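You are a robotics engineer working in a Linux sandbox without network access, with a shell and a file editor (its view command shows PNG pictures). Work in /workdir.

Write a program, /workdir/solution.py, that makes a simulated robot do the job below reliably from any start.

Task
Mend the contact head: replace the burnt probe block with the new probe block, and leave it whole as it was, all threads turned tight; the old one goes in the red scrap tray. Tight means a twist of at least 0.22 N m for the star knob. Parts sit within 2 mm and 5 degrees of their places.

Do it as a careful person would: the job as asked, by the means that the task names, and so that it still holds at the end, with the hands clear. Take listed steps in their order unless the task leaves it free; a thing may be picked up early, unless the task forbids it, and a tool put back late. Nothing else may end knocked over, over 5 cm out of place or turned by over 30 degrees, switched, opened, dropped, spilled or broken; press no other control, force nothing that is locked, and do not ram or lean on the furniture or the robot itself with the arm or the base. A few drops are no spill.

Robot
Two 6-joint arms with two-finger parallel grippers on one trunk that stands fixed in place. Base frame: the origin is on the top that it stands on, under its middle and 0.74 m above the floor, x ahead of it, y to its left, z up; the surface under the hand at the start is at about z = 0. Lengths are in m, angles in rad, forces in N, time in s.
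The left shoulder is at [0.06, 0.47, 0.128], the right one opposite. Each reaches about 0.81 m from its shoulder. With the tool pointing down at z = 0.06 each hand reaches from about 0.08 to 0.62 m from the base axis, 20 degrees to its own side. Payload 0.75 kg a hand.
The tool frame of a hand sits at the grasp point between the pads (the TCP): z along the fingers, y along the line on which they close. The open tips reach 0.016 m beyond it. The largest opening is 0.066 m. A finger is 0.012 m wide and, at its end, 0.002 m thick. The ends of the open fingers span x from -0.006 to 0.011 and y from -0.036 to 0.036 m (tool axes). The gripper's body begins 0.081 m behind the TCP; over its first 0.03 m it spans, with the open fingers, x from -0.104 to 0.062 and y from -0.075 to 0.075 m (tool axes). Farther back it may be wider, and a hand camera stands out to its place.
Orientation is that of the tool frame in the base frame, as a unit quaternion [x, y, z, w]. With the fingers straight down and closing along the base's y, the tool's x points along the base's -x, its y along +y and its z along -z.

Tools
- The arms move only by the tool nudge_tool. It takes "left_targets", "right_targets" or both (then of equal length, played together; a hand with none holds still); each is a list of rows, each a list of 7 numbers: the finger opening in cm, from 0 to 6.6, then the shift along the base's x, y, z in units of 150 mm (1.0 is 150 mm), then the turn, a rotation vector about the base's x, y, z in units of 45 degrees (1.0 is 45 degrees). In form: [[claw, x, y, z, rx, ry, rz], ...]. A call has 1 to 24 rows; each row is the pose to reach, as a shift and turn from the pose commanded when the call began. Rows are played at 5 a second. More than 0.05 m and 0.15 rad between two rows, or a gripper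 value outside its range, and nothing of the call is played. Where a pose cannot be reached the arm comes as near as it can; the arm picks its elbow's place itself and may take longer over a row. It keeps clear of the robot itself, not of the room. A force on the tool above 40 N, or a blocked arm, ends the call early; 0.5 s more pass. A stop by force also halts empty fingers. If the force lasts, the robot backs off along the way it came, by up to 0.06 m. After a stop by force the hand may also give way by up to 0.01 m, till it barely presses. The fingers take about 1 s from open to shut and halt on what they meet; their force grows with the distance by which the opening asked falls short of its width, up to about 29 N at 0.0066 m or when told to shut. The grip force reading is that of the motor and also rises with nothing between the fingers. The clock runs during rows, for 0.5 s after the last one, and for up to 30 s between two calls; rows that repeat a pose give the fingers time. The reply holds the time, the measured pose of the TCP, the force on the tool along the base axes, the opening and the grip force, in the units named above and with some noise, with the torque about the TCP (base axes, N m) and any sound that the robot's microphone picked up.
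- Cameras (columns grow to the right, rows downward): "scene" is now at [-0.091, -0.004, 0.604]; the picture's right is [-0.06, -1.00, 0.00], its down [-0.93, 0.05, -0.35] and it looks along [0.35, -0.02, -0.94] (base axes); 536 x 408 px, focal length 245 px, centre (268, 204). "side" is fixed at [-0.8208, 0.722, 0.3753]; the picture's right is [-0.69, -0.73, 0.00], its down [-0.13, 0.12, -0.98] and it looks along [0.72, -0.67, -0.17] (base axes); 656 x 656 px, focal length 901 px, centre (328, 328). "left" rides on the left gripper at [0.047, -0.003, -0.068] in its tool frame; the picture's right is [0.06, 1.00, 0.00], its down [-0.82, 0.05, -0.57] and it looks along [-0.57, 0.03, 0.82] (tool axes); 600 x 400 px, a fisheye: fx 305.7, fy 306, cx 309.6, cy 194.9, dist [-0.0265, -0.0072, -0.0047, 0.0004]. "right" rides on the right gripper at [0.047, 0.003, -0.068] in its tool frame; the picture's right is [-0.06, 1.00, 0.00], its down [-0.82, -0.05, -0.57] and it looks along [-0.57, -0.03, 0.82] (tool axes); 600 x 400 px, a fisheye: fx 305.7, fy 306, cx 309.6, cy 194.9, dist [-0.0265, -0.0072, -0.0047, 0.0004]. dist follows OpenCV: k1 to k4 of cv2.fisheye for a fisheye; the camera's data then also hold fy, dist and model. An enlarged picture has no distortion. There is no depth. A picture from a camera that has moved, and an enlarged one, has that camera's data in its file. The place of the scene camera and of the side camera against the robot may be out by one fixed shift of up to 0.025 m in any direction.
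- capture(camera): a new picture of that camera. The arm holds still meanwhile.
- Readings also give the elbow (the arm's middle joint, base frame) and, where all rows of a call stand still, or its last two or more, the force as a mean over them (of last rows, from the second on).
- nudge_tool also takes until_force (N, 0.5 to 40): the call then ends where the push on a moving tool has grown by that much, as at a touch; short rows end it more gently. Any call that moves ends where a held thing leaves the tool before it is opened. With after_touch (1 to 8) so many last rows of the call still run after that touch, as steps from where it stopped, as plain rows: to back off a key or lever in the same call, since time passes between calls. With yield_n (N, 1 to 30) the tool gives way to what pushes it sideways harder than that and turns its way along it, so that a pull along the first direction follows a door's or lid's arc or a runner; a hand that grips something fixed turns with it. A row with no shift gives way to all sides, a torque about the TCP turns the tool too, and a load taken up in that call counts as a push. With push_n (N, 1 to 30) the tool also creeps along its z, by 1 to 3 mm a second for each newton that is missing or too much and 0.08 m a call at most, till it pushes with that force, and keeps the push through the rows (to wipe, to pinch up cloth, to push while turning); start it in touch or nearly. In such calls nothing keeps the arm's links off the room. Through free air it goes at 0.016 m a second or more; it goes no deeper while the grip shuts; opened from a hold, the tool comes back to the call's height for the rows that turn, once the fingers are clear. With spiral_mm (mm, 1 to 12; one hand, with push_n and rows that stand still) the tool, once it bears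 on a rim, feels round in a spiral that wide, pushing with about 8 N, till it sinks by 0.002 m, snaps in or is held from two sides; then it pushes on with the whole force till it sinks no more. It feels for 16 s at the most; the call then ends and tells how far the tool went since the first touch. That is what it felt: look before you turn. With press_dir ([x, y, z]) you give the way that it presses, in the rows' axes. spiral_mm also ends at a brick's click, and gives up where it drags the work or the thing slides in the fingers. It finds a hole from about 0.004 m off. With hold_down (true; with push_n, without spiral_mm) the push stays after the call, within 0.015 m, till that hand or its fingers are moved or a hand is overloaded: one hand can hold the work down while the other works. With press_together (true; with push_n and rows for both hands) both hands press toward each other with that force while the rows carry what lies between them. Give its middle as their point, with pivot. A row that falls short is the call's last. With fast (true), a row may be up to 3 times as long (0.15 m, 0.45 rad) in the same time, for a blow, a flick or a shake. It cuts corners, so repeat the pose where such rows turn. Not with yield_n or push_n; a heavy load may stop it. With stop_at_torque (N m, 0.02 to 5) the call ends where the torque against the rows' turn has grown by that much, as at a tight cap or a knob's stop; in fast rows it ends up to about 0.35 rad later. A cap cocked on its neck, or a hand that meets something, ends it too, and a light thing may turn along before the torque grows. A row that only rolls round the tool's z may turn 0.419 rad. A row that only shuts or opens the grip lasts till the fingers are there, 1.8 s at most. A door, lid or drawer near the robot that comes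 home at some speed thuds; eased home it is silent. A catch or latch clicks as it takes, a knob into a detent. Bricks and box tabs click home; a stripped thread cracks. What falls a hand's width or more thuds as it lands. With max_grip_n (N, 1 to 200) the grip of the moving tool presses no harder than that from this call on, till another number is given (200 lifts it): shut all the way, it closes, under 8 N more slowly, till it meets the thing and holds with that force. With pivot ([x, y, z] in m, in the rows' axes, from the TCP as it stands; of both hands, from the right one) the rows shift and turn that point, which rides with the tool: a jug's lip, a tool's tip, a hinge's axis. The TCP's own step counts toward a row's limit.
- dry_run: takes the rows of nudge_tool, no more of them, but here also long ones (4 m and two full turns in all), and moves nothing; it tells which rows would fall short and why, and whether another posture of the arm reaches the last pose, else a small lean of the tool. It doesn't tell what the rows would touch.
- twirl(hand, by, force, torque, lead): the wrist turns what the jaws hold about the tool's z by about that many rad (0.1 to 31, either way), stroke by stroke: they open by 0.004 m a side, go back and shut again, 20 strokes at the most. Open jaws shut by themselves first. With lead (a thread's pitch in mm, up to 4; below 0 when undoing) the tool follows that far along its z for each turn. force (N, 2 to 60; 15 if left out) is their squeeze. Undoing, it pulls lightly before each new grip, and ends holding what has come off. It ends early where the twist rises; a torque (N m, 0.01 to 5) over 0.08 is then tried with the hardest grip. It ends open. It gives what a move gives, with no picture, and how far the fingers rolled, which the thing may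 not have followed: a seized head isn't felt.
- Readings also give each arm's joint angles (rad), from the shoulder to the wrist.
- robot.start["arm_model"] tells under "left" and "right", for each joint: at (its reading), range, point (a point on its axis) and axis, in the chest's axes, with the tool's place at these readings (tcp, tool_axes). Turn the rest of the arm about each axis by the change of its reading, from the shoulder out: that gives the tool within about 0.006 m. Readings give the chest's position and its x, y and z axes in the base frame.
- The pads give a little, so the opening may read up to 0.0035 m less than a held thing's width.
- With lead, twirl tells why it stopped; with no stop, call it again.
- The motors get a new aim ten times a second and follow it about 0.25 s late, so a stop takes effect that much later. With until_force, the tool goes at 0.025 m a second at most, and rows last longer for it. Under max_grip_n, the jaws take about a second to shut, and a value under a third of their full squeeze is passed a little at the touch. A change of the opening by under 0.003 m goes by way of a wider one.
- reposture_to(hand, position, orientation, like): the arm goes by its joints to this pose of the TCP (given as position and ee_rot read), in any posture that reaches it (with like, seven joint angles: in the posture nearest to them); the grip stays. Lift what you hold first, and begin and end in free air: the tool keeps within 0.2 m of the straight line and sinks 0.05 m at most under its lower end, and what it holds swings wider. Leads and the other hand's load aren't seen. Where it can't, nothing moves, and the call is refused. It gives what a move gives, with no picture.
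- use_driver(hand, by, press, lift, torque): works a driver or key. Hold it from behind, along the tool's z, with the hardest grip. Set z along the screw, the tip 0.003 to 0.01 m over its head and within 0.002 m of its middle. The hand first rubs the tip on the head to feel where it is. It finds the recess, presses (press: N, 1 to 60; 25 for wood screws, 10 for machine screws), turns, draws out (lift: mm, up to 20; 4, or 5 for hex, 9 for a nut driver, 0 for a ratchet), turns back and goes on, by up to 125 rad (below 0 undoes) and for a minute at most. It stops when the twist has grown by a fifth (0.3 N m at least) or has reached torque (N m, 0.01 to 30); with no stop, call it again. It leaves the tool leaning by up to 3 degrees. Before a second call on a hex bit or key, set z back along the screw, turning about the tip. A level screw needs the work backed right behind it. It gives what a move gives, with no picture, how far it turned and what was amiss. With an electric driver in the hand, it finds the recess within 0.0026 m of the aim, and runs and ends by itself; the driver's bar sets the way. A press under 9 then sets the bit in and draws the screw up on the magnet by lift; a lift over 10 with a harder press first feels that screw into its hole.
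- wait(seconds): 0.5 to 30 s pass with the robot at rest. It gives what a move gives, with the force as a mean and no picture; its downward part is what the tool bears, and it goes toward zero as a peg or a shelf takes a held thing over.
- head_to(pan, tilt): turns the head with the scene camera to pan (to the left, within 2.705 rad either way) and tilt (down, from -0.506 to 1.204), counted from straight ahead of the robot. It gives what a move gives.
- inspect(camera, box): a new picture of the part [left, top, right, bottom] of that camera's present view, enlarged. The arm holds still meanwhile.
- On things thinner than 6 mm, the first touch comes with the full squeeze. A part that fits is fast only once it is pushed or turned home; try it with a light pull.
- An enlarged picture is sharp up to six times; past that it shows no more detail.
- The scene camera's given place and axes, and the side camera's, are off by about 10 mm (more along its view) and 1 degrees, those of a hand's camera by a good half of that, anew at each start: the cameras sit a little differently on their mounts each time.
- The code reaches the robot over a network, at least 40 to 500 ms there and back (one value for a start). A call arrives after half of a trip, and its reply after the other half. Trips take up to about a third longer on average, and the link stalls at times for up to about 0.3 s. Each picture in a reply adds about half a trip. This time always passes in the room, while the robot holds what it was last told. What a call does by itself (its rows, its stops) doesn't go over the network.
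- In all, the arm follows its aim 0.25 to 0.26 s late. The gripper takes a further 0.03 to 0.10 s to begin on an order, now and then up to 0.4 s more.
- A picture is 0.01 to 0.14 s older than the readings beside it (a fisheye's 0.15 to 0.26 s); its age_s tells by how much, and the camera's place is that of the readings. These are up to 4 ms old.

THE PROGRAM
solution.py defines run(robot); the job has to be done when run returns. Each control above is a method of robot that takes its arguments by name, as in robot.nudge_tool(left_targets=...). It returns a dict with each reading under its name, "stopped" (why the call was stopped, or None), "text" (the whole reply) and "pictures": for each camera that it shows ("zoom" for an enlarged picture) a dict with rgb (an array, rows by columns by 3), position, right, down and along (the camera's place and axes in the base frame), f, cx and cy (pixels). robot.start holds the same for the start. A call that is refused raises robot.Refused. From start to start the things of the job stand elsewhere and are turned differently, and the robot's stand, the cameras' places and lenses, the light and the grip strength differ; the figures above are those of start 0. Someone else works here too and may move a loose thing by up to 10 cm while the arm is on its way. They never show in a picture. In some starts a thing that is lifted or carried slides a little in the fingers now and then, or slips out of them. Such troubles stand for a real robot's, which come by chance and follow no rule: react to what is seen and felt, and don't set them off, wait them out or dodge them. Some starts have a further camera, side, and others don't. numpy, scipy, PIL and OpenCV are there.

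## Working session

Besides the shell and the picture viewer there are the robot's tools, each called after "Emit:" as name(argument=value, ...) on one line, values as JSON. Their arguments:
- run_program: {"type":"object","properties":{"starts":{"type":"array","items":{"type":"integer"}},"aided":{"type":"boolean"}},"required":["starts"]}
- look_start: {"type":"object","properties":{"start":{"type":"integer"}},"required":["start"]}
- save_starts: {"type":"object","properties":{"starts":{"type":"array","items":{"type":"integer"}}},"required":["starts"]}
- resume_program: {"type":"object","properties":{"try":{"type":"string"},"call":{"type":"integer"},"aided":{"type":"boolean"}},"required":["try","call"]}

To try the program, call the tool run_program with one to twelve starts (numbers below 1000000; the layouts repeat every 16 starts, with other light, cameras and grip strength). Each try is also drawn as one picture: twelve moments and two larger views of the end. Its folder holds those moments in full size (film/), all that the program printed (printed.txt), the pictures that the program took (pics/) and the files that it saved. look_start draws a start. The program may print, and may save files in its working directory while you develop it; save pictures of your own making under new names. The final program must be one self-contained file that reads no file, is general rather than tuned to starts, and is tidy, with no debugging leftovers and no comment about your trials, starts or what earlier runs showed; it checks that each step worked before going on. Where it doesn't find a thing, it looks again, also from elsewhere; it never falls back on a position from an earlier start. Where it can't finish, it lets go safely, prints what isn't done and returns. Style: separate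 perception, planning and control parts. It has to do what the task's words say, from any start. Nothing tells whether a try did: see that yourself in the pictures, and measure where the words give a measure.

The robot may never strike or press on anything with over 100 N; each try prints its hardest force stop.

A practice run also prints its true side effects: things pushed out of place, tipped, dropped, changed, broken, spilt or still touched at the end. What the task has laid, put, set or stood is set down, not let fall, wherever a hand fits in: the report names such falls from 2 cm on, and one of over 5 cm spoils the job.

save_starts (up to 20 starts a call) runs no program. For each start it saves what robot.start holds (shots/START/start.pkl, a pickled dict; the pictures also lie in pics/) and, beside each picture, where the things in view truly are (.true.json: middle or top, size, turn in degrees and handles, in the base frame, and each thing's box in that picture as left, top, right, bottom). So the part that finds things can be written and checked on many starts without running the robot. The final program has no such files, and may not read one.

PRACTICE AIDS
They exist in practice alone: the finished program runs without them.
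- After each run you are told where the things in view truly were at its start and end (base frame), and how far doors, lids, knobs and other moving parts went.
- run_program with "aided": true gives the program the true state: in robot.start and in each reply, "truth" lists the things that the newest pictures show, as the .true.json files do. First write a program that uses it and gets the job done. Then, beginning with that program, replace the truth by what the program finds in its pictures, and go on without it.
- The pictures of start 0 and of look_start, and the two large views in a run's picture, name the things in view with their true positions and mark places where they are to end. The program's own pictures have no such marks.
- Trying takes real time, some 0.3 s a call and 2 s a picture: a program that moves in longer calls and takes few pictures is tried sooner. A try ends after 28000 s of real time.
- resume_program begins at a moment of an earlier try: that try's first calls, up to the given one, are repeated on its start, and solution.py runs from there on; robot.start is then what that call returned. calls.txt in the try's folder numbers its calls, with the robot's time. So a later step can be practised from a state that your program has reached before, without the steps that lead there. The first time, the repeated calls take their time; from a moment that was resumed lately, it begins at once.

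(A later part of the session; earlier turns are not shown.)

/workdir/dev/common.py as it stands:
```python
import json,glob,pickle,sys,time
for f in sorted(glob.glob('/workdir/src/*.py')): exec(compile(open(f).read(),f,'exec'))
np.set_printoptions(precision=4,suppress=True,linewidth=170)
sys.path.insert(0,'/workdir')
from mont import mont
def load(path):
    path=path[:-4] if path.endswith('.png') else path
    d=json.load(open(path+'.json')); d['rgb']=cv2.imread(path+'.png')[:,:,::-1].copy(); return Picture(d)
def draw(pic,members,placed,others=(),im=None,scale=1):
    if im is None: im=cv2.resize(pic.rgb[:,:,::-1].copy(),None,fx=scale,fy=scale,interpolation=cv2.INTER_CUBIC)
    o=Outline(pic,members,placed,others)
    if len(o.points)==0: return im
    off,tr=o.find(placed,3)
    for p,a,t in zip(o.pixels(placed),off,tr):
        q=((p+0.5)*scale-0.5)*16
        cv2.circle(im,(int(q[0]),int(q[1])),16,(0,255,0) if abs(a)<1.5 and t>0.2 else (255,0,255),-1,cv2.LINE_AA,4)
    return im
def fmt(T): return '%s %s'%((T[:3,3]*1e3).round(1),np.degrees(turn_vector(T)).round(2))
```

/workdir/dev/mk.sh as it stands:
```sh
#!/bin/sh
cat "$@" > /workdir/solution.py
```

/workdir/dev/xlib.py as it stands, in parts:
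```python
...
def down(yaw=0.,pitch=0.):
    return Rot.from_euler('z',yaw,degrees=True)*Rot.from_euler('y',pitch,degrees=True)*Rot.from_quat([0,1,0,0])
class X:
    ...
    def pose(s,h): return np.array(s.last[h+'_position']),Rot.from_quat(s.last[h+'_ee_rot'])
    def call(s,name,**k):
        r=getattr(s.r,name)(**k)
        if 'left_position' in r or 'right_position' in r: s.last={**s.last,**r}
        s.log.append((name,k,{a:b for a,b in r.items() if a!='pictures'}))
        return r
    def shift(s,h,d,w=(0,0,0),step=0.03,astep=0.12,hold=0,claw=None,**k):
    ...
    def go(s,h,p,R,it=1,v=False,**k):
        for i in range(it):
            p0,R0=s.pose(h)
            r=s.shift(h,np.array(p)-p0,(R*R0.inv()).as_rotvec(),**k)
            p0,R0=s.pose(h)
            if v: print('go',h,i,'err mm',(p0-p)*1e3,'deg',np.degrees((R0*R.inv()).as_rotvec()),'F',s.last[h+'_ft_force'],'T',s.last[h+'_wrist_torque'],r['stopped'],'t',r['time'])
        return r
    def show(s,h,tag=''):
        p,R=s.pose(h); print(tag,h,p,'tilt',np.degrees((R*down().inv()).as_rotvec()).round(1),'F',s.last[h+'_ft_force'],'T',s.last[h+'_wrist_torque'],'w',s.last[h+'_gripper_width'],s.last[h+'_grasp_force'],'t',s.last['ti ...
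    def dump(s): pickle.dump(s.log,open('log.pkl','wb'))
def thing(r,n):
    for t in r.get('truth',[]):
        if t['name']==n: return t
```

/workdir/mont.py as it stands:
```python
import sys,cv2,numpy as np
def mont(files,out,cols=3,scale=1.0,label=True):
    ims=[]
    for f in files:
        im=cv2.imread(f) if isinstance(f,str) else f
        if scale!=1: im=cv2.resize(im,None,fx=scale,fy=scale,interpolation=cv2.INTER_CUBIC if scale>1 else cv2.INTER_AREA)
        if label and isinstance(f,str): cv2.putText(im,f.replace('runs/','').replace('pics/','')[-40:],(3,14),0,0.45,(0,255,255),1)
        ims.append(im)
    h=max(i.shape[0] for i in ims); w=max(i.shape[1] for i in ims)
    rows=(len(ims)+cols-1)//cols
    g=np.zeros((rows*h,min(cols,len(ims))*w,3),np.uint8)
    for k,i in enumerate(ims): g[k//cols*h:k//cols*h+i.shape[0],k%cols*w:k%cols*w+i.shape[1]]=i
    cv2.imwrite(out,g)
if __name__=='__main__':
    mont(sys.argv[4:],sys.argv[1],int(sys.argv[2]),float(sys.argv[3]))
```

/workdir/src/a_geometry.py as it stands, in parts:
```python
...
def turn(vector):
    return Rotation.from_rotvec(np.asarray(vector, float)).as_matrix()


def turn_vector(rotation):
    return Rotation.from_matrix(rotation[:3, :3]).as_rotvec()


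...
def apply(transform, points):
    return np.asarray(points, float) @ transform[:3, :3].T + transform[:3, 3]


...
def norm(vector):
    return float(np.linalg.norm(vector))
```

View /tmp/m.png

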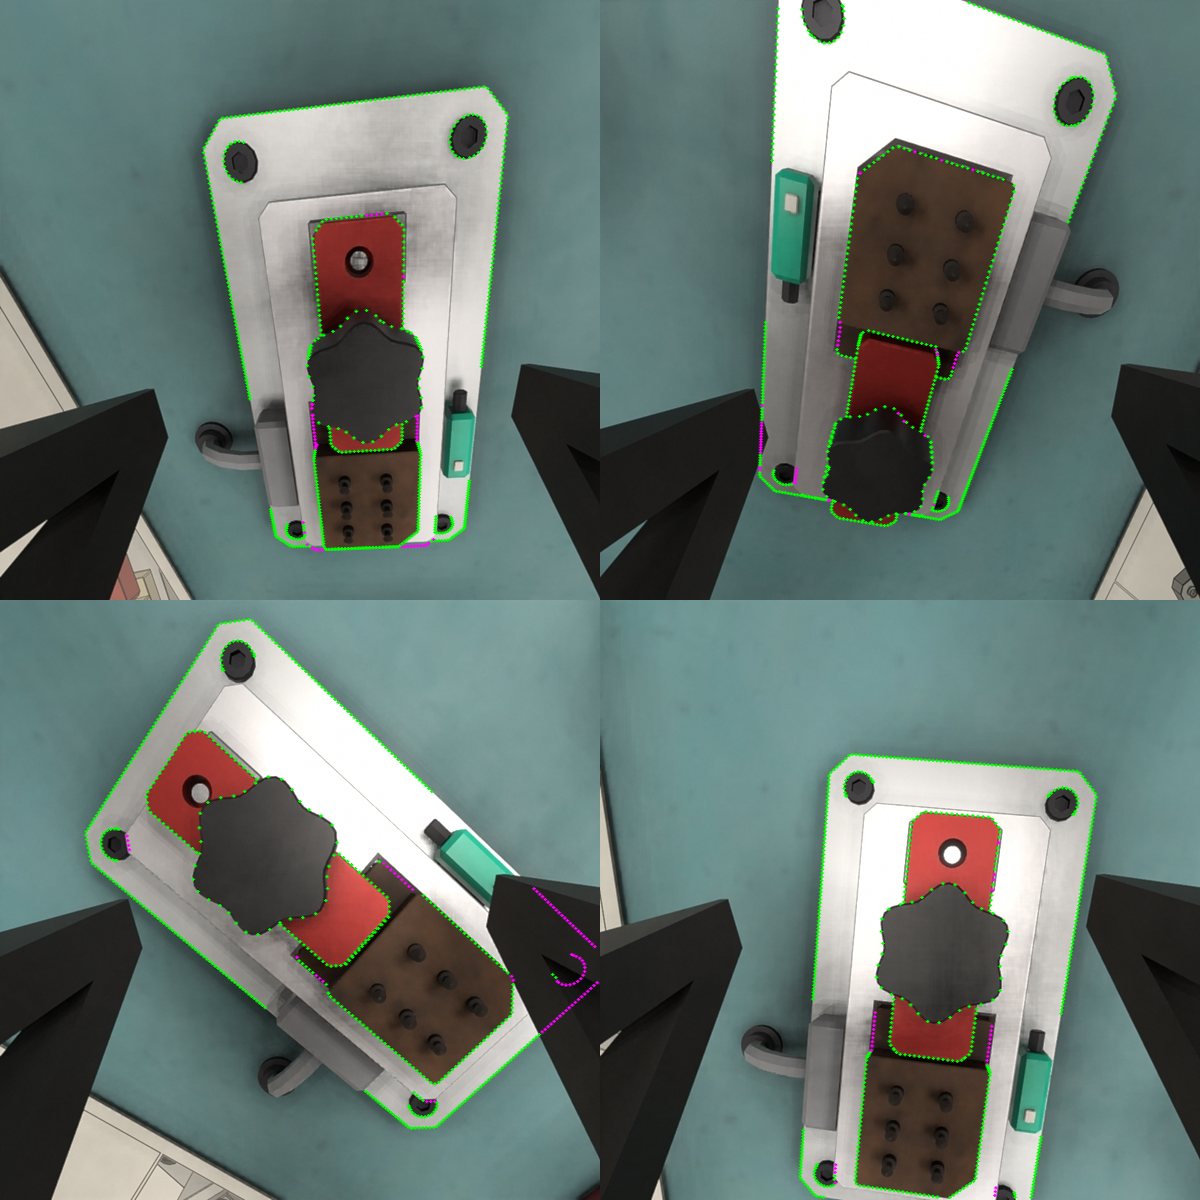

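```bash
cd /workdir; cat > dev/e3.py <<'E'
def run(robot):
    x=X(robot)
    k=np.array(thing(robot.start,'star knob')['centre'])
    for h,o,sg in(('right','left',1),('left','right',-1)):
        p=x.pose(o)[0]
        x.go(o,[0.25,sg*0.33,0.28],down())
        x.go(h,[0.2,-sg*0.25,0.25],down())
        x.go(h,[0.2,-sg*0.3,0.12],down(sg*-60))
        for c in [6.6,3.5,1.5]:
            x.shift(h,[0,0,0],claw=c); r=x.call('inspect',camera=h,box=[150,40,470,360])
        x.shift(h,[0,0,0.05],claw=6.6)
        x.go(h,k+[0,0.025,0.06],down(sg*-30),it=3)
        for i in range(5):
            if i: x.shift(h,[0,0,0],[0,0,sg*np.radians(40)],astep=0.3)
            r=x.call('inspect',camera=h,box=[150,0,470,200]); x.show(h)
        if h=='right':
            x.go(h,k+[0,0.025,0.06],down(0),it=2)
            for ax in range(3):
                for d in [1]*5+[-1]*8:
                    p0=x.pose(h)[0]; v=np.zeros(3); v[ax]=d*0.001; x.shift(h,v); print(ax,d,((x.pose(h)[0]-p0)*1e3).round(1),x.last[h+'_ft_force'])
        x.shift(h,[0,0,0.06])
    x.dump()
E
dev/mk.sh dev/xlib.py dev/e3.py
```

```text
(no output)
```

Emit:
run_program(starts=[0,4,13], aided=true)

```text
start 0: the program ran to its end; ended at 99 s after 87 calls; force stops 0; side effects: none; picture: runs/005_start0/film.png
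truly, at the start (base frame, m): new probe block middle [0.031, -0.282, 0.017], turned -54.0 degrees; clamp bar middle [0.18, -0.077, 0.054], turned -90.0 degrees; star knob middle [0.18, -0.074, 0.073], turned -90.0 degrees; burnt probe block middle [0.18, -0.022, 0.051], turned -90.0 degrees; scrap tray top [0.175, 0.2, 0.004], turned -90.0 degrees; leaflet middle [0.424, -0.088, 0.133], turned -80.0 degrees; red scrap tray middle [0.175, 0.2, 0.018], turned -90.0 degrees
truly, at the end (base frame, m): new probe block middle [0.031, -0.282, 0.017], turned -54.0 degrees; clamp bar middle [0.18, -0.077, 0.054], turned -90.0 degrees; star knob middle [0.18, -0.074, 0.073], turned -90.0 degrees; burnt probe block middle [0.18, -0.022, 0.051], turned -90.0 degrees; scrap tray top [0.175, 0.2, 0.004], turned -90.0 degrees; leaflet middle [0.424, -0.088, 0.133], turned -80.0 degrees; red scrap tray middle [0.175, 0.2, 0.018], turned -90.0 degrees
3, -0.05, -0.06] w 0.0658 0.0 t 20.0 None
 right [ 0.1771 -0.0479  0.1328] tilt [-0.1  1.5 50.4] F [-1.1, -3.0, -1.1] T [0.02, -0.03, -0.05] w 0.0658 0.0 t 21.8 None
 right [ 0.1774 -0.0469  0.133 ] tilt [ 0.3  2.4 90.3] F [-0.6, -1.3, -0.4] T [-0.01, 0.06, -0.08] w 0.0658 0.0 t 23.7 None
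 right [ 0.1798 -0.048   0.1327] tilt [  0.3   2.9 129.9] F [0.6, -2.4, -0.9] T [0.0, 0.02, -0.06] w 0.0658 0.1 t 25.6 None
0 1 [-0.2  0.1 -0.2] [1.1, 3.7, -0.5]
0 1 [ 0.  -0.1  0.1] [0.9, 2.5, -0.4]
0 1 [0.  0.  0.1] [0.1, 4.0, 0.3]
0 1 [ 0.3 -0.1  0. ] [1.2, 1.6, 0.1]
0 1 [ 0.3 -0.2  0.1] [0.2, 2.5, 0.5]
0 -1 [ 0.6 -0.1  0. ] [0.7, 2.6, 0.3]
0 -1 [-0.4 -0.7  0.4] [1.7, 3.8, 0.6]
0 -1 [ 0.  -0.2  0.1] [-0.2, 2.5, -0.7]
0 -1 [-0.1 -0.1  0.1] [0.4, 1.6, -0.8]
0 -1 [-0.1  0.   0. ] [1.1, 2.2, -0.2]
0 -1 [-0.1 -0.1  0. ] [0.3, 2.4, 0.7]
0 -1 [-1.4  0.4 -0.9] [1.2, 3.4, -0.8]
0 -1 [-1.5  0.4  0. ] [0.8, 3.5, 0.4]
1 1 [-0.2 -0.4  0.1] [1.6, 1.4, -0.6]
1 1 [-0.1 -0.1  0.2] [-1.2, -0.9, -1.4]
1 1 [-0.3 -0.1  0.8] [0.1, -1.3, -0.8]
1 1 [0.  1.4 1.3] [-0.5, -1.4, -0.6]
1 1 [-0.4  1.   2.7] [-0.3, -3.3, -0.4]
1 -1 [0.  0.1 0.1] [0.0, -2.8, -0.7]
1 -1 [0.  0.4 0.1] [-0.8, -0.3, 0.0]
1 -1 [-0.1 -0.1 -0.6] [1.9, 1.6, 0.6]
1 -1 [-0.3 -0.7 -1.1] [0.4, 2.2, 0.4]
1 -1 [-0.3 -1.1 -1.3] [0.6, 3.2, 0.9]
1 -1 [-0.3 -1.  -1.3] [0.9, 3.2, 0.9]
1 -1 [-0.5 -1.4 -1.1] [1.2, 3.7, 0.0]
1 -1 [-0.3 -1.2  0.3] [1.1, 3.5, -0.2]
2 1 [-0.1 -0.3  0.5] [0.6, 2.8, -0.6]
2 1 [ 0.  -0.3  0.2] [0.6, 1.8, -1.4]
2 1 [-0.1 -0.7  0.2] [-0.1, 1.5, -1.5]
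2 1 [-0.5 -0.8  0.3] [0.3, 1.0, -1.8]
2 1 [-0.1 -0.2  0.8] [-0.6, -0.3, -1.3]
2 -1 [0.1 0.3 0.3] [-0.2, 1.2, -0.3]
2 -1 [0.3 0.8 0.3] [-0.1, 1.1, -0.4]
2 -1 [0.  0.  0.1] [0.6, 1.0, -0.3]
2 -1 [0.1 0.5 0.1] [0.0, 1.3, -0.1]
2 -1 [0.2 0.6 0. ] [1.1, 2.1, 1.0]
2 -1 [ 0.2  0.9 -0.2] [1.4, 2.1, 1.4]
2 -1 [ 0.1 -0.1 -0.4] [-0.1, 2.3, 0.4]
2 -1 [ 0.  -0.2 -1.5] [1.5, 2.9, 0.3]
 left [ 0.1801 -0.052   0.1328] tilt [-0.2  0.1 29.8] F [1.2, -2.5, 0.8] T [0.03, 0.02, -0.01] w 0.066 0.0 t 89.7 None
 left [ 0.1765 -0.0504  0.1326] tilt [  0.1   1.  -10.6] F [0.2, 0.0, 0.3] T [0.05, -0.02, 0.03] w 0.066 0.0 t 91.6 None
 left [ 0.1765 -0.0506  0.1345] tilt [  0.4   2.1 -50.7] F [-1.2, 2.6, 0.1] T [0.04, 0.03, 0.03] w 0.066 0.0 t 93.7 None
 left [ 0.178  -0.0503  0.1342] tilt [  0.3   2.8 -90.3] F [-1.1, 4.6, -1.5] T [-0.03, 0.0, 0.05] w 0.066 0.0 t 95.5 None
 left [ 0.1803 -0.0502  0.1338] tilt [   0.1    3.3 -129.9] F [-0.7, 2.2, -0.2] T [0.0, 0.03, 0.07] w 0.066 0.1 t 97.3 None

start 4: the program ran to its end; ended at 83 s after 87 calls; force stops 0; side effects: none; picture: runs/005_start4/film.png
truly, at the start (base frame, m): new probe block middle [0.154, -0.125, 0.017], turned 175.0 degrees; clamp bar middle [0.18, -0.027, 0.054], turned -90.0 degrees; star knob middle [0.18, -0.024, 0.073], turned -90.0 degrees; burnt probe block middle [0.18, 0.028, 0.051], turned -90.0 degrees; scrap tray top [0.175, 0.25, 0.004], turned -90.0 degrees; red scrap tray middle [0.175, 0.25, 0.018], turned -90.0 degrees; leaflet middle [0.501, -0.021, 0.133], turned -96.0 degrees
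truly, at the end (base frame, m): new probe block middle [0.154, -0.125, 0.017], turned 175.0 degrees; clamp bar middle [0.18, -0.027, 0.054], turned -90.0 degrees; star knob middle [0.18, -0.024, 0.073], turned -90.0 degrees; burnt probe block middle [0.18, 0.028, 0.051], turned -90.0 degrees; scrap tray top [0.175, 0.25, 0.004], turned -90.0 degrees; red scrap tray middle [0.175, 0.25, 0.018], turned -90.0 degrees; leaflet middle [0.501, -0.021, 0.133], turned -96.0 degrees
[-1.4, -3.6, 0.1] T [0.03, -0.01, -0.02] w 0.0654 0.1 t 16.7 None
 right [0.1758 0.003  0.1327] tilt [ 0.   1.4 50.4] F [-1.0, -3.3, -1.1] T [0.05, 0.0, -0.03] w 0.0654 0.1 t 18.1 None
 right [0.1755 0.0029 0.1329] tilt [-0.   2.5 90.3] F [-1.4, -4.2, -0.3] T [0.03, -0.02, -0.04] w 0.0654 0.0 t 19.5 None
 right [0.1785 0.0032 0.1323] tilt [ -0.    3.2 129.9] F [-0.3, -2.5, -0.1] T [-0.02, 0.02, -0.03] w 0.0654 0.0 t 20.9 None
0 1 [-0.2  0.1 -0.2] [1.4, 3.8, 0.1]
0 1 [ 0.  -0.1  0.1] [0.9, 1.8, -0.2]
0 1 [0.1 0.  0.1] [0.4, 0.3, -0.4]
0 1 [ 0.4 -0.1  0.2] [-0.2, 0.9, -1.1]
0 1 [ 1.5 -0.7  0.1] [0.0, 0.0, 0.0]
0 -1 [ 0.  -0.1  0.2] [-0.9, -0.6, -0.6]
0 -1 [0.  0.  0.2] [0.8, 1.8, -1.1]
0 -1 [0.  0.1 0.1] [0.1, 2.8, -0.3]
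0 -1 [-0.1  0.   0.3] [1.9, 5.1, 0.1]
0 -1 [0.  0.3 0.1] [1.5, 4.9, 0.6]
0 -1 [-0.8  0.1  0. ] [0.9, 4.1, 1.1]
0 -1 [-0.7  0.2 -0.2] [1.7, 4.7, 1.0]
0 -1 [-0.7  0.3  0.1] [1.3, 3.9, 0.9]
1 1 [-0.1 -0.1  0. ] [1.5, 4.0, -0.9]
1 1 [-1.3 -0.2  0.2] [-0.8, -1.3, -0.6]
1 1 [-0.1  0.1  0.1] [0.9, -1.4, -1.3]
1 1 [0.2 0.7 2.6] [-0.8, -2.7, -0.8]
1 1 [0.2 1.1 1.6] [-0.6, -3.8, -1.0]
1 -1 [0.  0.4 0.1] [1.0, 0.4, -0.1]
1 -1 [0.  0.1 0. ] [0.8, 0.6, 0.3]
1 -1 [-0.1 -0.1  0. ] [1.1, 2.0, 0.5]
1 -1 [-0.3 -0.9 -2.5] [1.5, 3.9, 0.3]
1 -1 [-0.4 -1.3 -2.2] [2.0, 4.8, -0.5]
1 -1 [-0.3 -0.6 -1.1] [0.4, 6.1, 1.4]
1 -1 [-0.2 -0.9 -0.1] [1.1, 4.8, 0.1]
1 -1 [-0.3 -1.3  0. ] [0.7, 5.6, 0.8]
2 1 [-0.3 -0.3  0.8] [0.8, 3.9, -0.9]
2 1 [ 0.2 -0.6  0.2] [0.0, 2.3, -1.4]
2 1 [-0.4 -0.6  0.1] [0.2, 1.9, -1.3]
2 1 [-0.2 -0.7  0.3] [0.2, -0.5, -1.3]
2 1 [-0.1 -0.5  0.3] [0.5, 1.0, -0.6]
2 -1 [0.  0.6 0.7] [0.5, 1.7, -0.7]
2 -1 [0.1 0.3 0.2] [-0.4, 1.0, -0.9]
2 -1 [ 0.2  0.7 -0.1] [1.6, 2.5, 0.3]
2 -1 [0.1 0.5 0.1] [1.8, 2.6, -0.8]
2 -1 [0.  0.3 0.2] [0.4, 3.0, 0.3]
2 -1 [0.1 0.2 0. ] [1.0, 3.0, 0.0]
2 -1 [-0.1  0.5  0.1] [1.2, 2.4, 0.9]
2 -1 [ 0.1  0.  -1.3] [1.2, 2.4, 0.9]
 left [ 0.18   -0.0009  0.1334] tilt [ 0.1  0.  30. ] F [-0.3, 1.5, 0.4] T [0.01, 0.0, 0.04] w 0.0655 0.1 t 75.8 None
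 left [ 0.1762 -0.0006  0.1329] tilt [  0.1   1.1 -10.2] F [-1.6, 4.3, -1.3] T [-0.03, -0.03, 0.05] w 0.0655 0.1 t 77.3 None
 left [0.1759 0.0002 0.1332] tilt [  0.    1.9 -50.3] F [-0.9, 3.8, -1.5] T [-0.02, -0.03, 0.01] w 0.0655 0.0 t 78.7 None
 left [0.1768 0.0008 0.1328] tilt [  0.1   3.1 -90.1] F [-0.9, 3.1, -1.5] T [-0.03, 0.0, 0.01] w 0.0655 0.0 t 80.0 None
 left [0.1802 0.0004 0.133 ] tilt [   0.3    4.  -129.6] F [-1.1, 3.7, -0.9] T [-0.01, 0.02, 0.06] w 0.0655 0.1 t 81.4 None

start 13: the program ran to its end; ended at 100 s after 87 calls; force stops 0; side effects: none; picture: runs/005_start13/film.png
truly, at the start (base frame, m): new probe block middle [0.173, -0.227, 0.017], turned -75.0 degrees; clamp bar middle [0.13, -0.027, 0.054], turned -90.0 degrees; star knob middle [0.13, -0.024, 0.073], turned -90.0 degrees; burnt probe block middle [0.13, 0.028, 0.051], turned -90.0 degrees; scrap tray top [0.125, 0.25, 0.004], turned -90.0 degrees; leaflet middle [0.359, -0.019, 0.133], turned -97.0 degrees; red scrap tray middle [0.125, 0.25, 0.018], turned -90.0 degrees
truly, at the end (base frame, m): new probe block middle [0.173, -0.227, 0.017], turned -75.0 degrees; clamp bar middle [0.13, -0.027, 0.054], turned -90.0 degrees; star knob middle [0.13, -0.024, 0.073], turned -90.0 degrees; burnt probe block middle [0.13, 0.028, 0.051], turned -90.0 degrees; scrap tray top [0.125, 0.25, 0.004], turned -90.0 degrees; leaflet middle [0.359, -0.019, 0.133], turned -97.0 degrees; red scrap tray middle [0.125, 0.25, 0.018], turned -90.0 degrees
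, -0.1] T [-0.03, -0.01, -0.05] w 0.0659 0.0 t 20.6 None
 right [0.1258 0.0002 0.1325] tilt [-0.5  1.8 50.4] F [-1.2, -2.9, -1.1] T [0.0, -0.02, -0.03] w 0.0659 0.0 t 22.4 None
 right [0.1262 0.0009 0.1331] tilt [-0.1  2.4 90. ] F [-1.0, -3.7, -1.5] T [0.02, 0.0, -0.01] w 0.0659 0.0 t 24.3 None
 right [0.1286 0.0007 0.1325] tilt [ -0.3   3.4 129.8] F [-0.7, -2.5, -1.0] T [-0.01, 0.0, -0.02] w 0.0659 0.1 t 26.1 None
0 1 [ 0.  -0.2 -0.5] [-0.2, 4.3, 0.7]
0 1 [ 0.  -0.1  0.1] [0.7, 2.1, 0.0]
0 1 [0.1 0.  0.1] [0.5, 4.4, 1.2]
0 1 [ 1.3 -0.4  0. ] [-0.1, 2.9, -0.3]
0 1 [ 0.3  0.1 -0.4] [0.3, 3.7, 1.1]
0 -1 [ 0.2 -0.6 -1. ] [0.5, 3.6, 0.2]
0 -1 [ 0.1 -0.1  0.1] [0.7, 4.2, -0.3]
0 -1 [0. 0. 0.] [0.6, 2.2, -0.6]
0 -1 [-0.1 -0.4 -0.2] [1.1, 4.4, 0.1]
0 -1 [ 0.1 -0.1  0.4] [0.4, 1.8, -0.5]
0 -1 [-0.5  0.1  0.1] [0.6, 3.3, -0.1]
0 -1 [-2.2  0.3  0.3] [0.4, 1.9, -0.5]
0 -1 [-0.7  0.   0. ] [0.0, 0.8, -0.2]
1 1 [-0.2 -0.4  0.2] [-0.3, -0.5, -0.5]
1 1 [0.1 0.1 1.3] [-0.9, -2.6, -1.1]
1 1 [-0.1  0.2  0.3] [-1.1, -1.9, -1.5]
1 1 [0.1 1.7 2.4] [0.0, -2.0, -0.6]
1 1 [0.1 1.5 1.9] [-1.5, -4.2, -0.1]
1 -1 [0.  0.1 0. ] [-0.6, -0.8, 0.1]
1 -1 [-0.1  0.3  0. ] [0.7, 1.5, 0.3]
1 -1 [-0.1 -0.2 -0.5] [0.2, 2.7, 1.1]
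1 -1 [-0.2 -1.5 -2. ] [0.5, 3.5, 0.6]
1 -1 [ 0.1 -0.8 -1.4] [1.2, 3.8, 1.3]
1 -1 [-0.7 -1.5 -2.2] [1.4, 4.0, -0.5]
1 -1 [-0.1  0.1  0.5] [1.9, 5.2, -0.5]
1 -1 [ 0.  -1.1  0. ] [-0.1, 5.2, -0.1]
2 1 [-0.1 -0.2  0.7] [1.1, 3.4, 0.9]
2 1 [-0.1 -0.5  0.2] [0.3, 3.7, -0.4]
2 1 [ 0.  -0.4  0.9] [0.9, 3.4, -0.2]
2 1 [-0.2 -0.4  1.5] [0.9, 3.8, 0.5]
2 1 [-0.1 -0.4  0.1] [-0.1, 2.6, -1.3]
2 -1 [0.  0.1 0.2] [1.1, 1.4, -0.1]
2 -1 [-0.1 -0.1  0.2] [0.7, 2.7, -0.6]
2 -1 [0.3 0.1 0. ] [0.5, 1.9, -0.8]
2 -1 [0.1 0.8 0.1] [0.5, 2.7, 0.9]
2 -1 [-0.1  1.  -0.2] [0.4, 2.8, -0.1]
2 -1 [ 0.1  0.1 -0.6] [0.4, 3.3, 0.9]
2 -1 [ 0.  -0.1 -0.1] [0.5, 1.9, 0.4]
2 -1 [-0.4 -0.1 -1.4] [0.5, 2.6, 0.2]
 left [ 0.1289 -0.0022  0.1331] tilt [-0.3  0.1 29.5] F [0.4, -1.5, 0.2] T [0.05, -0.03, 0.03] w 0.0656 0.0 t 90.8 None
 left [ 0.1276 -0.0001  0.1329] tilt [  0.1   0.9 -10.4] F [-1.2, 3.5, 0.1] T [-0.01, -0.03, 0.01] w 0.0656 0.1 t 92.6 None
 left [0.1278 0.0006 0.1342] tilt [  0.    2.  -50.6] F [-1.1, 4.0, -0.6] T [0.01, 0.02, 0.05] w 0.0656 0.1 t 94.4 None
 left [0.1281 0.0005 0.1345] tilt [ -0.1   2.8 -90.1] F [-2.4, 4.0, -1.1] T [-0.02, 0.01, 0.05] w 0.0656 0.1 t 96.3 None
 left [0.1318 0.0003 0.1337] tilt [   0.3    3.7 -129.9] F [-0.9, 4.2, -0.7] T [0.0, 0.05, 0.03] w 0.0656 0.0 t 98.1 None
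```

```bash
cd /workdir; cat > dev/kin.py <<'E'
class Kin:
    def __init__(s,m,chest):
        k=[0,1,3,4,5,6]; s.at=np.array(m['at'])[k]; s.pt=np.array(m['point'])[k]+chest; s.ax=np.array(m['axis'])[k]; s.ax/=np.linalg.norm(s.ax,axis=1)[:,None]
        s.T=pose(np.array(m['tcp'])+chest,Rotation.from_matrix(np.array(m['tool_axes']).T).as_matrix())
    def fk(s,q):
        T=np.eye(4);P=[];A=[]
        for p,a,d in zip(s.pt,s.ax,q-s.at):
            P.append(apply(T,p));A.append(T[:3,:3]@a);R=turn(a*d);T=T@pose(p-R@p,R)
        T=T@s.T;P=np.array(P);A=np.array(A)
        return T,np.vstack([np.cross(A,T[:3,3]-P).T,A.T])
    def ik(s,G,q):
        q=np.array(q,float)
        for i in range(8):
            T,J=s.fk(q); q+=np.linalg.solve(J,np.r_[G[:3,3]-T[:3,3],turn_vector(G[:3,:3]@T[:3,:3].T)])
        return q
E
cat > dev/fr1.py <<'E'
exec(open('/workdir/dev/common.py').read()); exec(open('/workdir/dev/kin.py').read())
for st in (0,4,13):
    S=pickle.load(open(f'shots/{st}/start.pkl','rb')); L=pickle.load(open(f'runs/005_start{st}/log.pkl','rb')); h='right'
    K=Kin(S['arm_model'][h],np.array(S['chest position']))
    M=lambda r: pose(r[h+'_position'],Rotation.from_quat(r[h+'_ee_rot']).as_matrix())
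    C=M(S); rows=[]; qp=None
    for n,k,r in L:
        if n!='nudge_tool' or h+'_targets' not in k: continue
        a=np.array(k[h+'_targets'][-1]); C=pose(C[:3,3]+a[1:4]*.15,turn(a[4:]*np.pi/4)@C[:3,:3])
        qr=np.array(r[h+'_joint angles'])[[0,1,3,4,5,6]]; q=K.ik(M(r),qr); qc=K.ik(C,qr); T,J=K.fk(qr)
        tau=J.T@np.r_[r[h+'_ft_force'],r[h+'_wrist_torque']]
        if qp is not None: rows.append(np.r_[qr-qp,qc-qr,tau,q-qr,T[:3,3]-M(r)[:3,3]])
        qp=qr
    A=np.array(rows)
    if st==0:
        for a in A[[0,1,2,6,7,8,9,10,11,12,13,14,15]]: print((a[:6]*1e3).round(),(a[6:12]*1e3).round(1),a[12:18].round(2))
    print('fk err',np.abs(A[:,24:]).max(0),np.abs(A[:,18:24]).max(0))
    B=A[-40:-1]
    for j in range(6):
        c=np.polyfit(B[:,6+j],B[:,12+j],1); print(st,j,'kp %.0f'%-c[0],'e range',(np.percentile(B[:,6+j],[0,10,50,90,100])*1e3).round(1),'tau',np.percentile(B[:,12+j],[5,95]).round(2))
E
python3 dev/fr1.py
```

```text
[ -79.  -91.  509.  -14. -426.  971.] [-19.5  -1.4  17.6  11.9 -24.5  -9.1] [-0.1  -0.09 -0.36 -0.1  -0.14 -0.01]
[ 0.  0.  2.  0. -1.  1.] [-19.5  -1.4  15.6  11.9 -23.5 -10.1] [-0.12 -0.07 -0.46 -0.1  -0.22 -0.  ]
[ 0.  0.  2. -2. -2.  7.] [-19.5  -1.4  13.6  13.9 -21.5 -17.1] [ 0.26 -0.12 -0.7   0.19 -0.34 -0.01]
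[ 12.   9. -16.   0.   3.   0.] [ -2.3   2.1 -14.2  11.8  -3.4 -16.6] [-0.3   0.9   1.52 -0.12  0.68  0.01]
[ 0.  3. -5. -5.  5.  0.] [ -2.2  -1.   -9.3  12.7  -4.1 -17.9] [-0.47 -0.23  0.76 -0.18  0.65 -0.01]
[   0.    4.   -3.   12.    7. -709.] [ -5.2   2.4 -17.5   7.6   4.1 -11.3] [0.16 0.16 1.1  0.07 0.71 0.06]
[  -1.    7.  -13.    7.   20. -701.] [ -3.3   4.1 -17.6  -1.6   1.6  -6.9] [0.06 0.44 1.13 0.03 0.6  0.05]
[  -2.   12.  -19.    2.   19. -700.] [  3.1  -2.1  -7.3 -13.9  -5.8   1.4] [0.02 0.19 0.51 0.11 0.3  0.08]
[   0.    3.   -3.  -12.    7. -688.] [  8.9  -4.9  -4.7 -15.3 -12.4  -0.4] [-0.6   0.39  0.82 -0.22  0.42  0.06]
[   5.    0.    1.  -21.   -4. 2264.] [ 2.6 -2.9 -9.7  7.1  1.   2.1] [-0.42  0.11  0.39 -0.19  0.19 -0.02]
[  0. -14.  30.  10. -47.   9.] [  0.6 -18.5   1.   10.8  -2.9   2.4] [-0.35 -0.11 -0.96 -0.21 -0.65 -0.01]
[ 0.  0.  2.  2. -3.  0.] [ -1.6 -17.6  -2.4   8.8   0.6   0.2] [ 0.02  0.3  -0.81 -0.01 -0.7  -0.04]
[ 0. -1.  0.  0.  0.  0.] [ -3.8 -15.7  -3.8   8.8   1.   -2. ] [-0.07  0.21 -0.55 -0.07 -0.5  -0.01]
fk err [0.0006 0.0007 0.0008] [0.0021 0.002  0.0036 0.0022 0.0041 0.0026]
0 0 kp 0 e range [-10.3  -6.   -5.    1.6   4.8] tau [-0.37  0.44]
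0 1 kp 5 e range [-17.6 -15.9 -13.2  -4.5   2. ] tau [-0.38  0.61]
0 2 kp 74 e range [-21.  -14.5  -7.3  -1.    0.6] tau [-1.08  0.74]
0 3 kp -26 e range [ 8.6  8.6  8.8 10.7 10.7] tau [-0.2   0.17]
0 4 kp 8 e range [-6.8 -5.2 -0.4  4.1  5.9] tau [-0.72  0.27]
0 5 kp 5 e range [-8.6 -7.9 -6.4  0.9  3.6] tau [-0.08  0.02]
fk err [0.0008 0.0005 0.0008] [0.0019 0.0028 0.0036 0.0021 0.0026 0.003 ]
4 0 kp 17 e range [-9.  -5.1 -1.6  3.8  4.3] tau [-0.51  0.32]
4 1 kp -13 e range [-7.4 -5.  -2.3  6.3 15.9] tau [-0.44  0.6 ]
4 2 kp 105 e range [-31.  -27.1 -19.1 -12.2  -9.5] tau [-1.44  0.67]
4 3 kp -22 e range [5.8 5.8 5.8 7.9 7.9] tau [-0.2   0.12]
4 4 kp -84 e range [ 1.6  3.6  6.1  9.2 10.9] tau [-1.03  0.31]
4 5 kp 8 e range [-10.5  -6.6  -4.7  -0.6   0.8] tau [-0.06  0.04]
fk err [0.0007 0.0006 0.0007] [0.0019 0.002  0.0042 0.002  0.0037 0.0026]
13 0 kp -8 e range [-14.2 -10.6  -5.7  -2.1  -1.6] tau [-0.41  0.37]
13 1 kp -1 e range [-9.9 -7.7 -3.   7.1 14.5] tau [-0.52  0.48]
13 2 kp 78 e range [-30.5 -23.4 -15.2  -9.1  -5.6] tau [-1.23  0.93]
13 3 kp -59 e range [13.6 13.7 13.7 13.8 13.8] tau [-0.16  0.14]
13 4 kp -20 e range [-0.3  2.   5.1  7.6 13.6] tau [-0.86  0.4 ]
13 5 kp 10 e range [-15.   -9.3  -8.4  -5.9  -4.7] tau [-0.06  0.03]
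```

```bash
cd /workdir; cat > dev/e4.py <<'E'
def run(robot):
    x=X(robot); h='right'; S=robot.start; out=[]
    K=Kin(S['arm_model'][h],np.array(S['chest position']))
    x.go('left',[0.25,0.33,0.28],down())
    x.go(h,[0.18,-0.07,0.16],down(),it=2)
    getq=lambda: np.array(x.last[h+'_joint angles'])[[0,1,3,4,5,6]]
    q0=getq(); T,J=K.fk(q0)
    def rows(dqs):
        R=[]
        for dq in dqs:
            v=J@dq; R.append([6.6,*(v[:3]/.15),*(v[3:]/(np.pi/4))])
        x.call('nudge_tool',right_targets=np.array(R).tolist())
    c=np.zeros(6); sg=np.array([1,1,1,1,1,1.])
    for d in [1]*8+[-1]*14+[1]*14+[-1]*8:
        dq=sg*d*0.003; c=c+dq; rows([dq]); out.append(('tri',c,getq()-q0,x.pose(h)[0]))
    rng=np.random.default_rng(0)
    for amp,n,rep in((0.02,10,1),(0.015,6,2),(0.015,11,2),(0.025,22,1)):
        for i in range(6):
            t=rng.normal(size=6)*0.004; dq=t-c; c=t
            seq=[]
            for k in range(n): seq+=[dq+(-1)**k*amp*(1-k/n)*np.array([1,-1,1,1,-1,1])]*rep
            rows(seq+[dq]); out.append((str((amp,n,rep)),c,getq()-q0,x.pose(h)[0]-J[:3]@c))
    pickle.dump(out,open('out.pkl','wb')); x.dump()
E
dev/mk.sh src/a_geometry.py dev/kin.py dev/xlib.py dev/e4.py
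```

```text
(no output)
```

Emit:
run_program(starts=[0,5], aided=true)

```text
start 0: the program ran to its end; ended at 153 s after 71 calls; force stops 0; side effects: none; picture: runs/006_start0/film.png
truly, at the start (base frame, m): new probe block middle [0.031, -0.282, 0.017], turned -54.0 degrees; clamp bar middle [0.18, -0.077, 0.054], turned -90.0 degrees; star knob middle [0.18, -0.074, 0.073], turned -90.0 degrees; burnt probe block middle [0.18, -0.022, 0.051], turned -90.0 degrees; scrap tray top [0.175, 0.2, 0.004], turned -90.0 degrees; leaflet middle [0.424, -0.088, 0.133], turned -80.0 degrees; red scrap tray middle [0.175, 0.2, 0.018], turned -90.0 degrees
truly, at the end (base frame, m): new probe block middle [0.031, -0.282, 0.017], turned -54.0 degrees; clamp bar middle [0.18, -0.077, 0.054], turned -90.0 degrees; star knob middle [0.18, -0.074, 0.073], turned -90.0 degrees; burnt probe block middle [0.18, -0.022, 0.051], turned -90.0 degrees; scrap tray top [0.175, 0.2, 0.004], turned -90.0 degrees; leaflet middle [0.424, -0.088, 0.133], turned -80.0 degrees; red scrap tray middle [0.175, 0.2, 0.018], turned -90.0 degrees

start 5: the program ran to its end; ended at 145 s after 71 calls; force stops 0; side effects: none; picture: runs/006_start5/film.png
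truly, at the start (base frame, m): new probe block middle [0.163, -0.257, 0.017], turned -5.0 degrees; clamp bar middle [0.18, -0.077, 0.054], turned -90.0 degrees; star knob middle [0.18, -0.074, 0.073], turned -90.0 degrees; burnt probe block middle [0.18, -0.022, 0.051], turned -90.0 degrees; scrap tray top [0.175, 0.2, 0.004], turned -90.0 degrees; leaflet middle [0.47, -0.019, 0.133], turned -94.0 degrees; red scrap tray middle [0.175, 0.2, 0.018], turned -90.0 degrees
truly, at the end (base frame, m): new probe block middle [0.163, -0.257, 0.017], turned -5.0 degrees; clamp bar middle [0.18, -0.077, 0.054], turned -90.0 degrees; star knob middle [0.18, -0.074, 0.073], turned -90.0 degrees; burnt probe block middle [0.18, -0.022, 0.051], turned -90.0 degrees; scrap tray top [0.175, 0.2, 0.004], turned -90.0 degrees; leaflet middle [0.47, -0.019, 0.133], turned -94.0 degrees; red scrap tray middle [0.175, 0.2, 0.018], turned -90.0 degrees
```

```bash
cd /workdir; python3 -c "
import pickle,numpy as np
np.set_printoptions(linewidth=200,suppress=True)
for s in (0,5):
    o=pickle.load(open(f'runs/006_start{s}/out.pkl','rb'))
    t=[a for a in o if a[0]=='tri']
    print('c ',' '.join('%3d'%round(a[1][0]*1e3) for a in t))
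    for j in range(6): print('q%d'%j,' '.join('%3d'%round(a[2][j]*1e3) for a in t))
    for k in dict.fromkeys(a[0] for a in o if a[0]!='tri'):
        e=np.array([a[2]-a[1] for a in o if a[0]==k])*1e3; p=np.array([a[3] for a in o if a[0]==k])*1e3
        print(k,e.mean(0).round(1),e.std(0).round(1),p.mean(0).round(1),p.std(0).round(2))
"
```

```text
c    3   6   9  12  15  18  21  24  21  18  15  12   9   6   3   0  -3  -6  -9 -12 -15 -18 -15 -12  -9  -6  -3   0   3   6   9  12  15  18  21  24  21  18  15  12   9   6   3   0
q0   0   0   3   7  14  14  17  17  17  17  17  17  16  10   9   5   2  -2  -4 -11 -11 -12 -14 -14 -14 -14 -11  -7  -5  -4   3   7   7  12  12  16  16  16  16  16  16   9   9   7
q1   3   8   8  10  15  21  26  33  33  33  33  33  33  31  31  28  26  21  14  14  10   8   8   8   8   8   8   8   8   8  14  17  22  24  28  28  28  28  28  28  28  28  28  26
q2  -2  -2  -2  -2  -2   0   0   2   2   2   2   0  -3  -7 -12 -12 -16 -16 -17 -21 -24 -33 -33 -33 -28 -26 -26 -24 -17 -16 -16 -14 -12  -9  -5   0   0   0   0   0   0   0 -12 -12
q3   3   3   6   8   8  15  15  22  20  20  12  12   6   6   1   0  -6  -9 -11 -11 -13 -18 -18 -13  -9  -7  -6  -6  -4   6   6   6  13  13  20  20  22  20  19  12   6   6   1  -2
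q4   0   7   5   5   8  15  21  26  19  17  12  12   7   8   7  -4   0  -7 -16 -11 -14 -12 -14 -14 -14 -12  -4   0   0   3   8  12  15  17  22  24  26  19  19  15   8   7  10   5
q5   0   0   1   5  10  10  15  15  15  15  15  15  12   7   7   3   1  -2  -4 -11 -11 -13 -13 -13 -13 -13 -11  -7  -4  -2   3   7   8  14  14  15  15  15  15  15  15   8   7   5
(0.02, 10, 1) [ -0.6  13.8 -15.9  -2.1  -1.1  -1.5] [2.  3.2 3.4 1.1 2.9 2.8] [181.2 -65.1 158.5] [0.79 0.94 1.46]
(0.015, 6, 2) [ -2.2  14.7 -13.8   0.4   0.6  -2.6] [1.4 2.9 2.7 1.1 2.2 1.4] [181.2 -65.9 157.4] [0.77 0.56 0.88]
(0.015, 11, 2) [ -0.2  14.2 -16.1  -1.4   0.7  -1.6] [1.2 2.6 1.8 1.6 2.5 1.2] [180.9 -65.2 158.4] [0.46 0.74 1.14]
(0.025, 22, 1) [ -0.5  14.1 -11.8  -1.4  -1.9  -1.8] [1.1 2.6 3.2 0.5 1.8 1.1] [180.9 -65.9 157.2] [0.55 1.06 1.13]
c    3   6   9  12  15  18  21  24  21  18  15  12   9   6   3   0  -3  -6  -9 -12 -15 -18 -15 -12  -9  -6  -3   0   3   6   9  12  15  18  21  24  21  18  15  12   9   6   3   0
q0   0   0   2   3   7   9  14  16  16  16  16  12  10   7   5  -2  -2  -5  -9 -12 -12 -18 -18 -18 -16 -16 -12  -9  -4   0   3   3   9   9  16  19  19  17  17  14  12   7   5   3
q1   2   7   7  12  14  21  21  24  26  26  26  26  26  26  24  21  16  14  12  12   5   5   5   3   3   3   3   3   5   5   7  10  12  16  23  24  24  24  24  24  24  24  24  24
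q2  -2  -2  -2  -2   0   0   2   5   7   7   7   7   5   5   2   0  -3 -10 -10 -17 -17 -17 -17 -17 -17 -17 -17 -14  -9  -2  -2  -2   0   2   4  11  11  11   9   7   5   2  -5  -7
q3   4   4   5  14  14  21  23  30  26  25  18  18  12   9   9   9   0  -1  -3  -3 -10 -10  -8  -8  -5  -1   2   4   4   5  11  14  14  21  23  25  28  26  21  16  12  11   7   4
q4   2   6   7  11  14  18  21  23  23  21  18  13  13  11   6   2  -3   0  -8  -8 -19 -22 -20 -19 -12  -5  -5   0   0   0   6  11  13  14  23  23  28  27  18  16  11   9   9   6
q5   0   0   0   1   5   7  10  12  14  14  14  10  10   8  -2  -7  -7 -11 -14 -16 -16 -20 -20 -20 -20 -20 -18 -14 -11  -4   5   5   8   8  15  17  17  15  15  14  14   1   1   0
(0.02, 10, 1) [ -3.4  10.3 -10.6   3.4   1.1  -7.5] [0.6 2.6 2.9 1.5 2.3 1.5] [180.7 -67.3 159.1] [0.37 0.34 1.13]
(0.015, 6, 2) [-4.1 11.3 -6.6  3.7  1.1 -7.3] [1.6 2.4 2.8 2.7 2.3 2.9] [180.8 -68.2 157.9] [0.66 0.41 0.92]
(0.015, 11, 2) [ -3.7  12.  -10.3   3.7   1.7  -7.1] [1.5 1.  2.1 1.3 2.5 1.2] [180.5 -67.2 158.6] [0.56 0.64 0.5 ]
(0.025, 22, 1) [-2.9 10.5 -9.6  2.8  0.3 -8.1] [0.6 2.3 2.8 1.2 1.9 2. ] [180.5 -67.2 158.8] [0.47 0.93 0.6 ]
```

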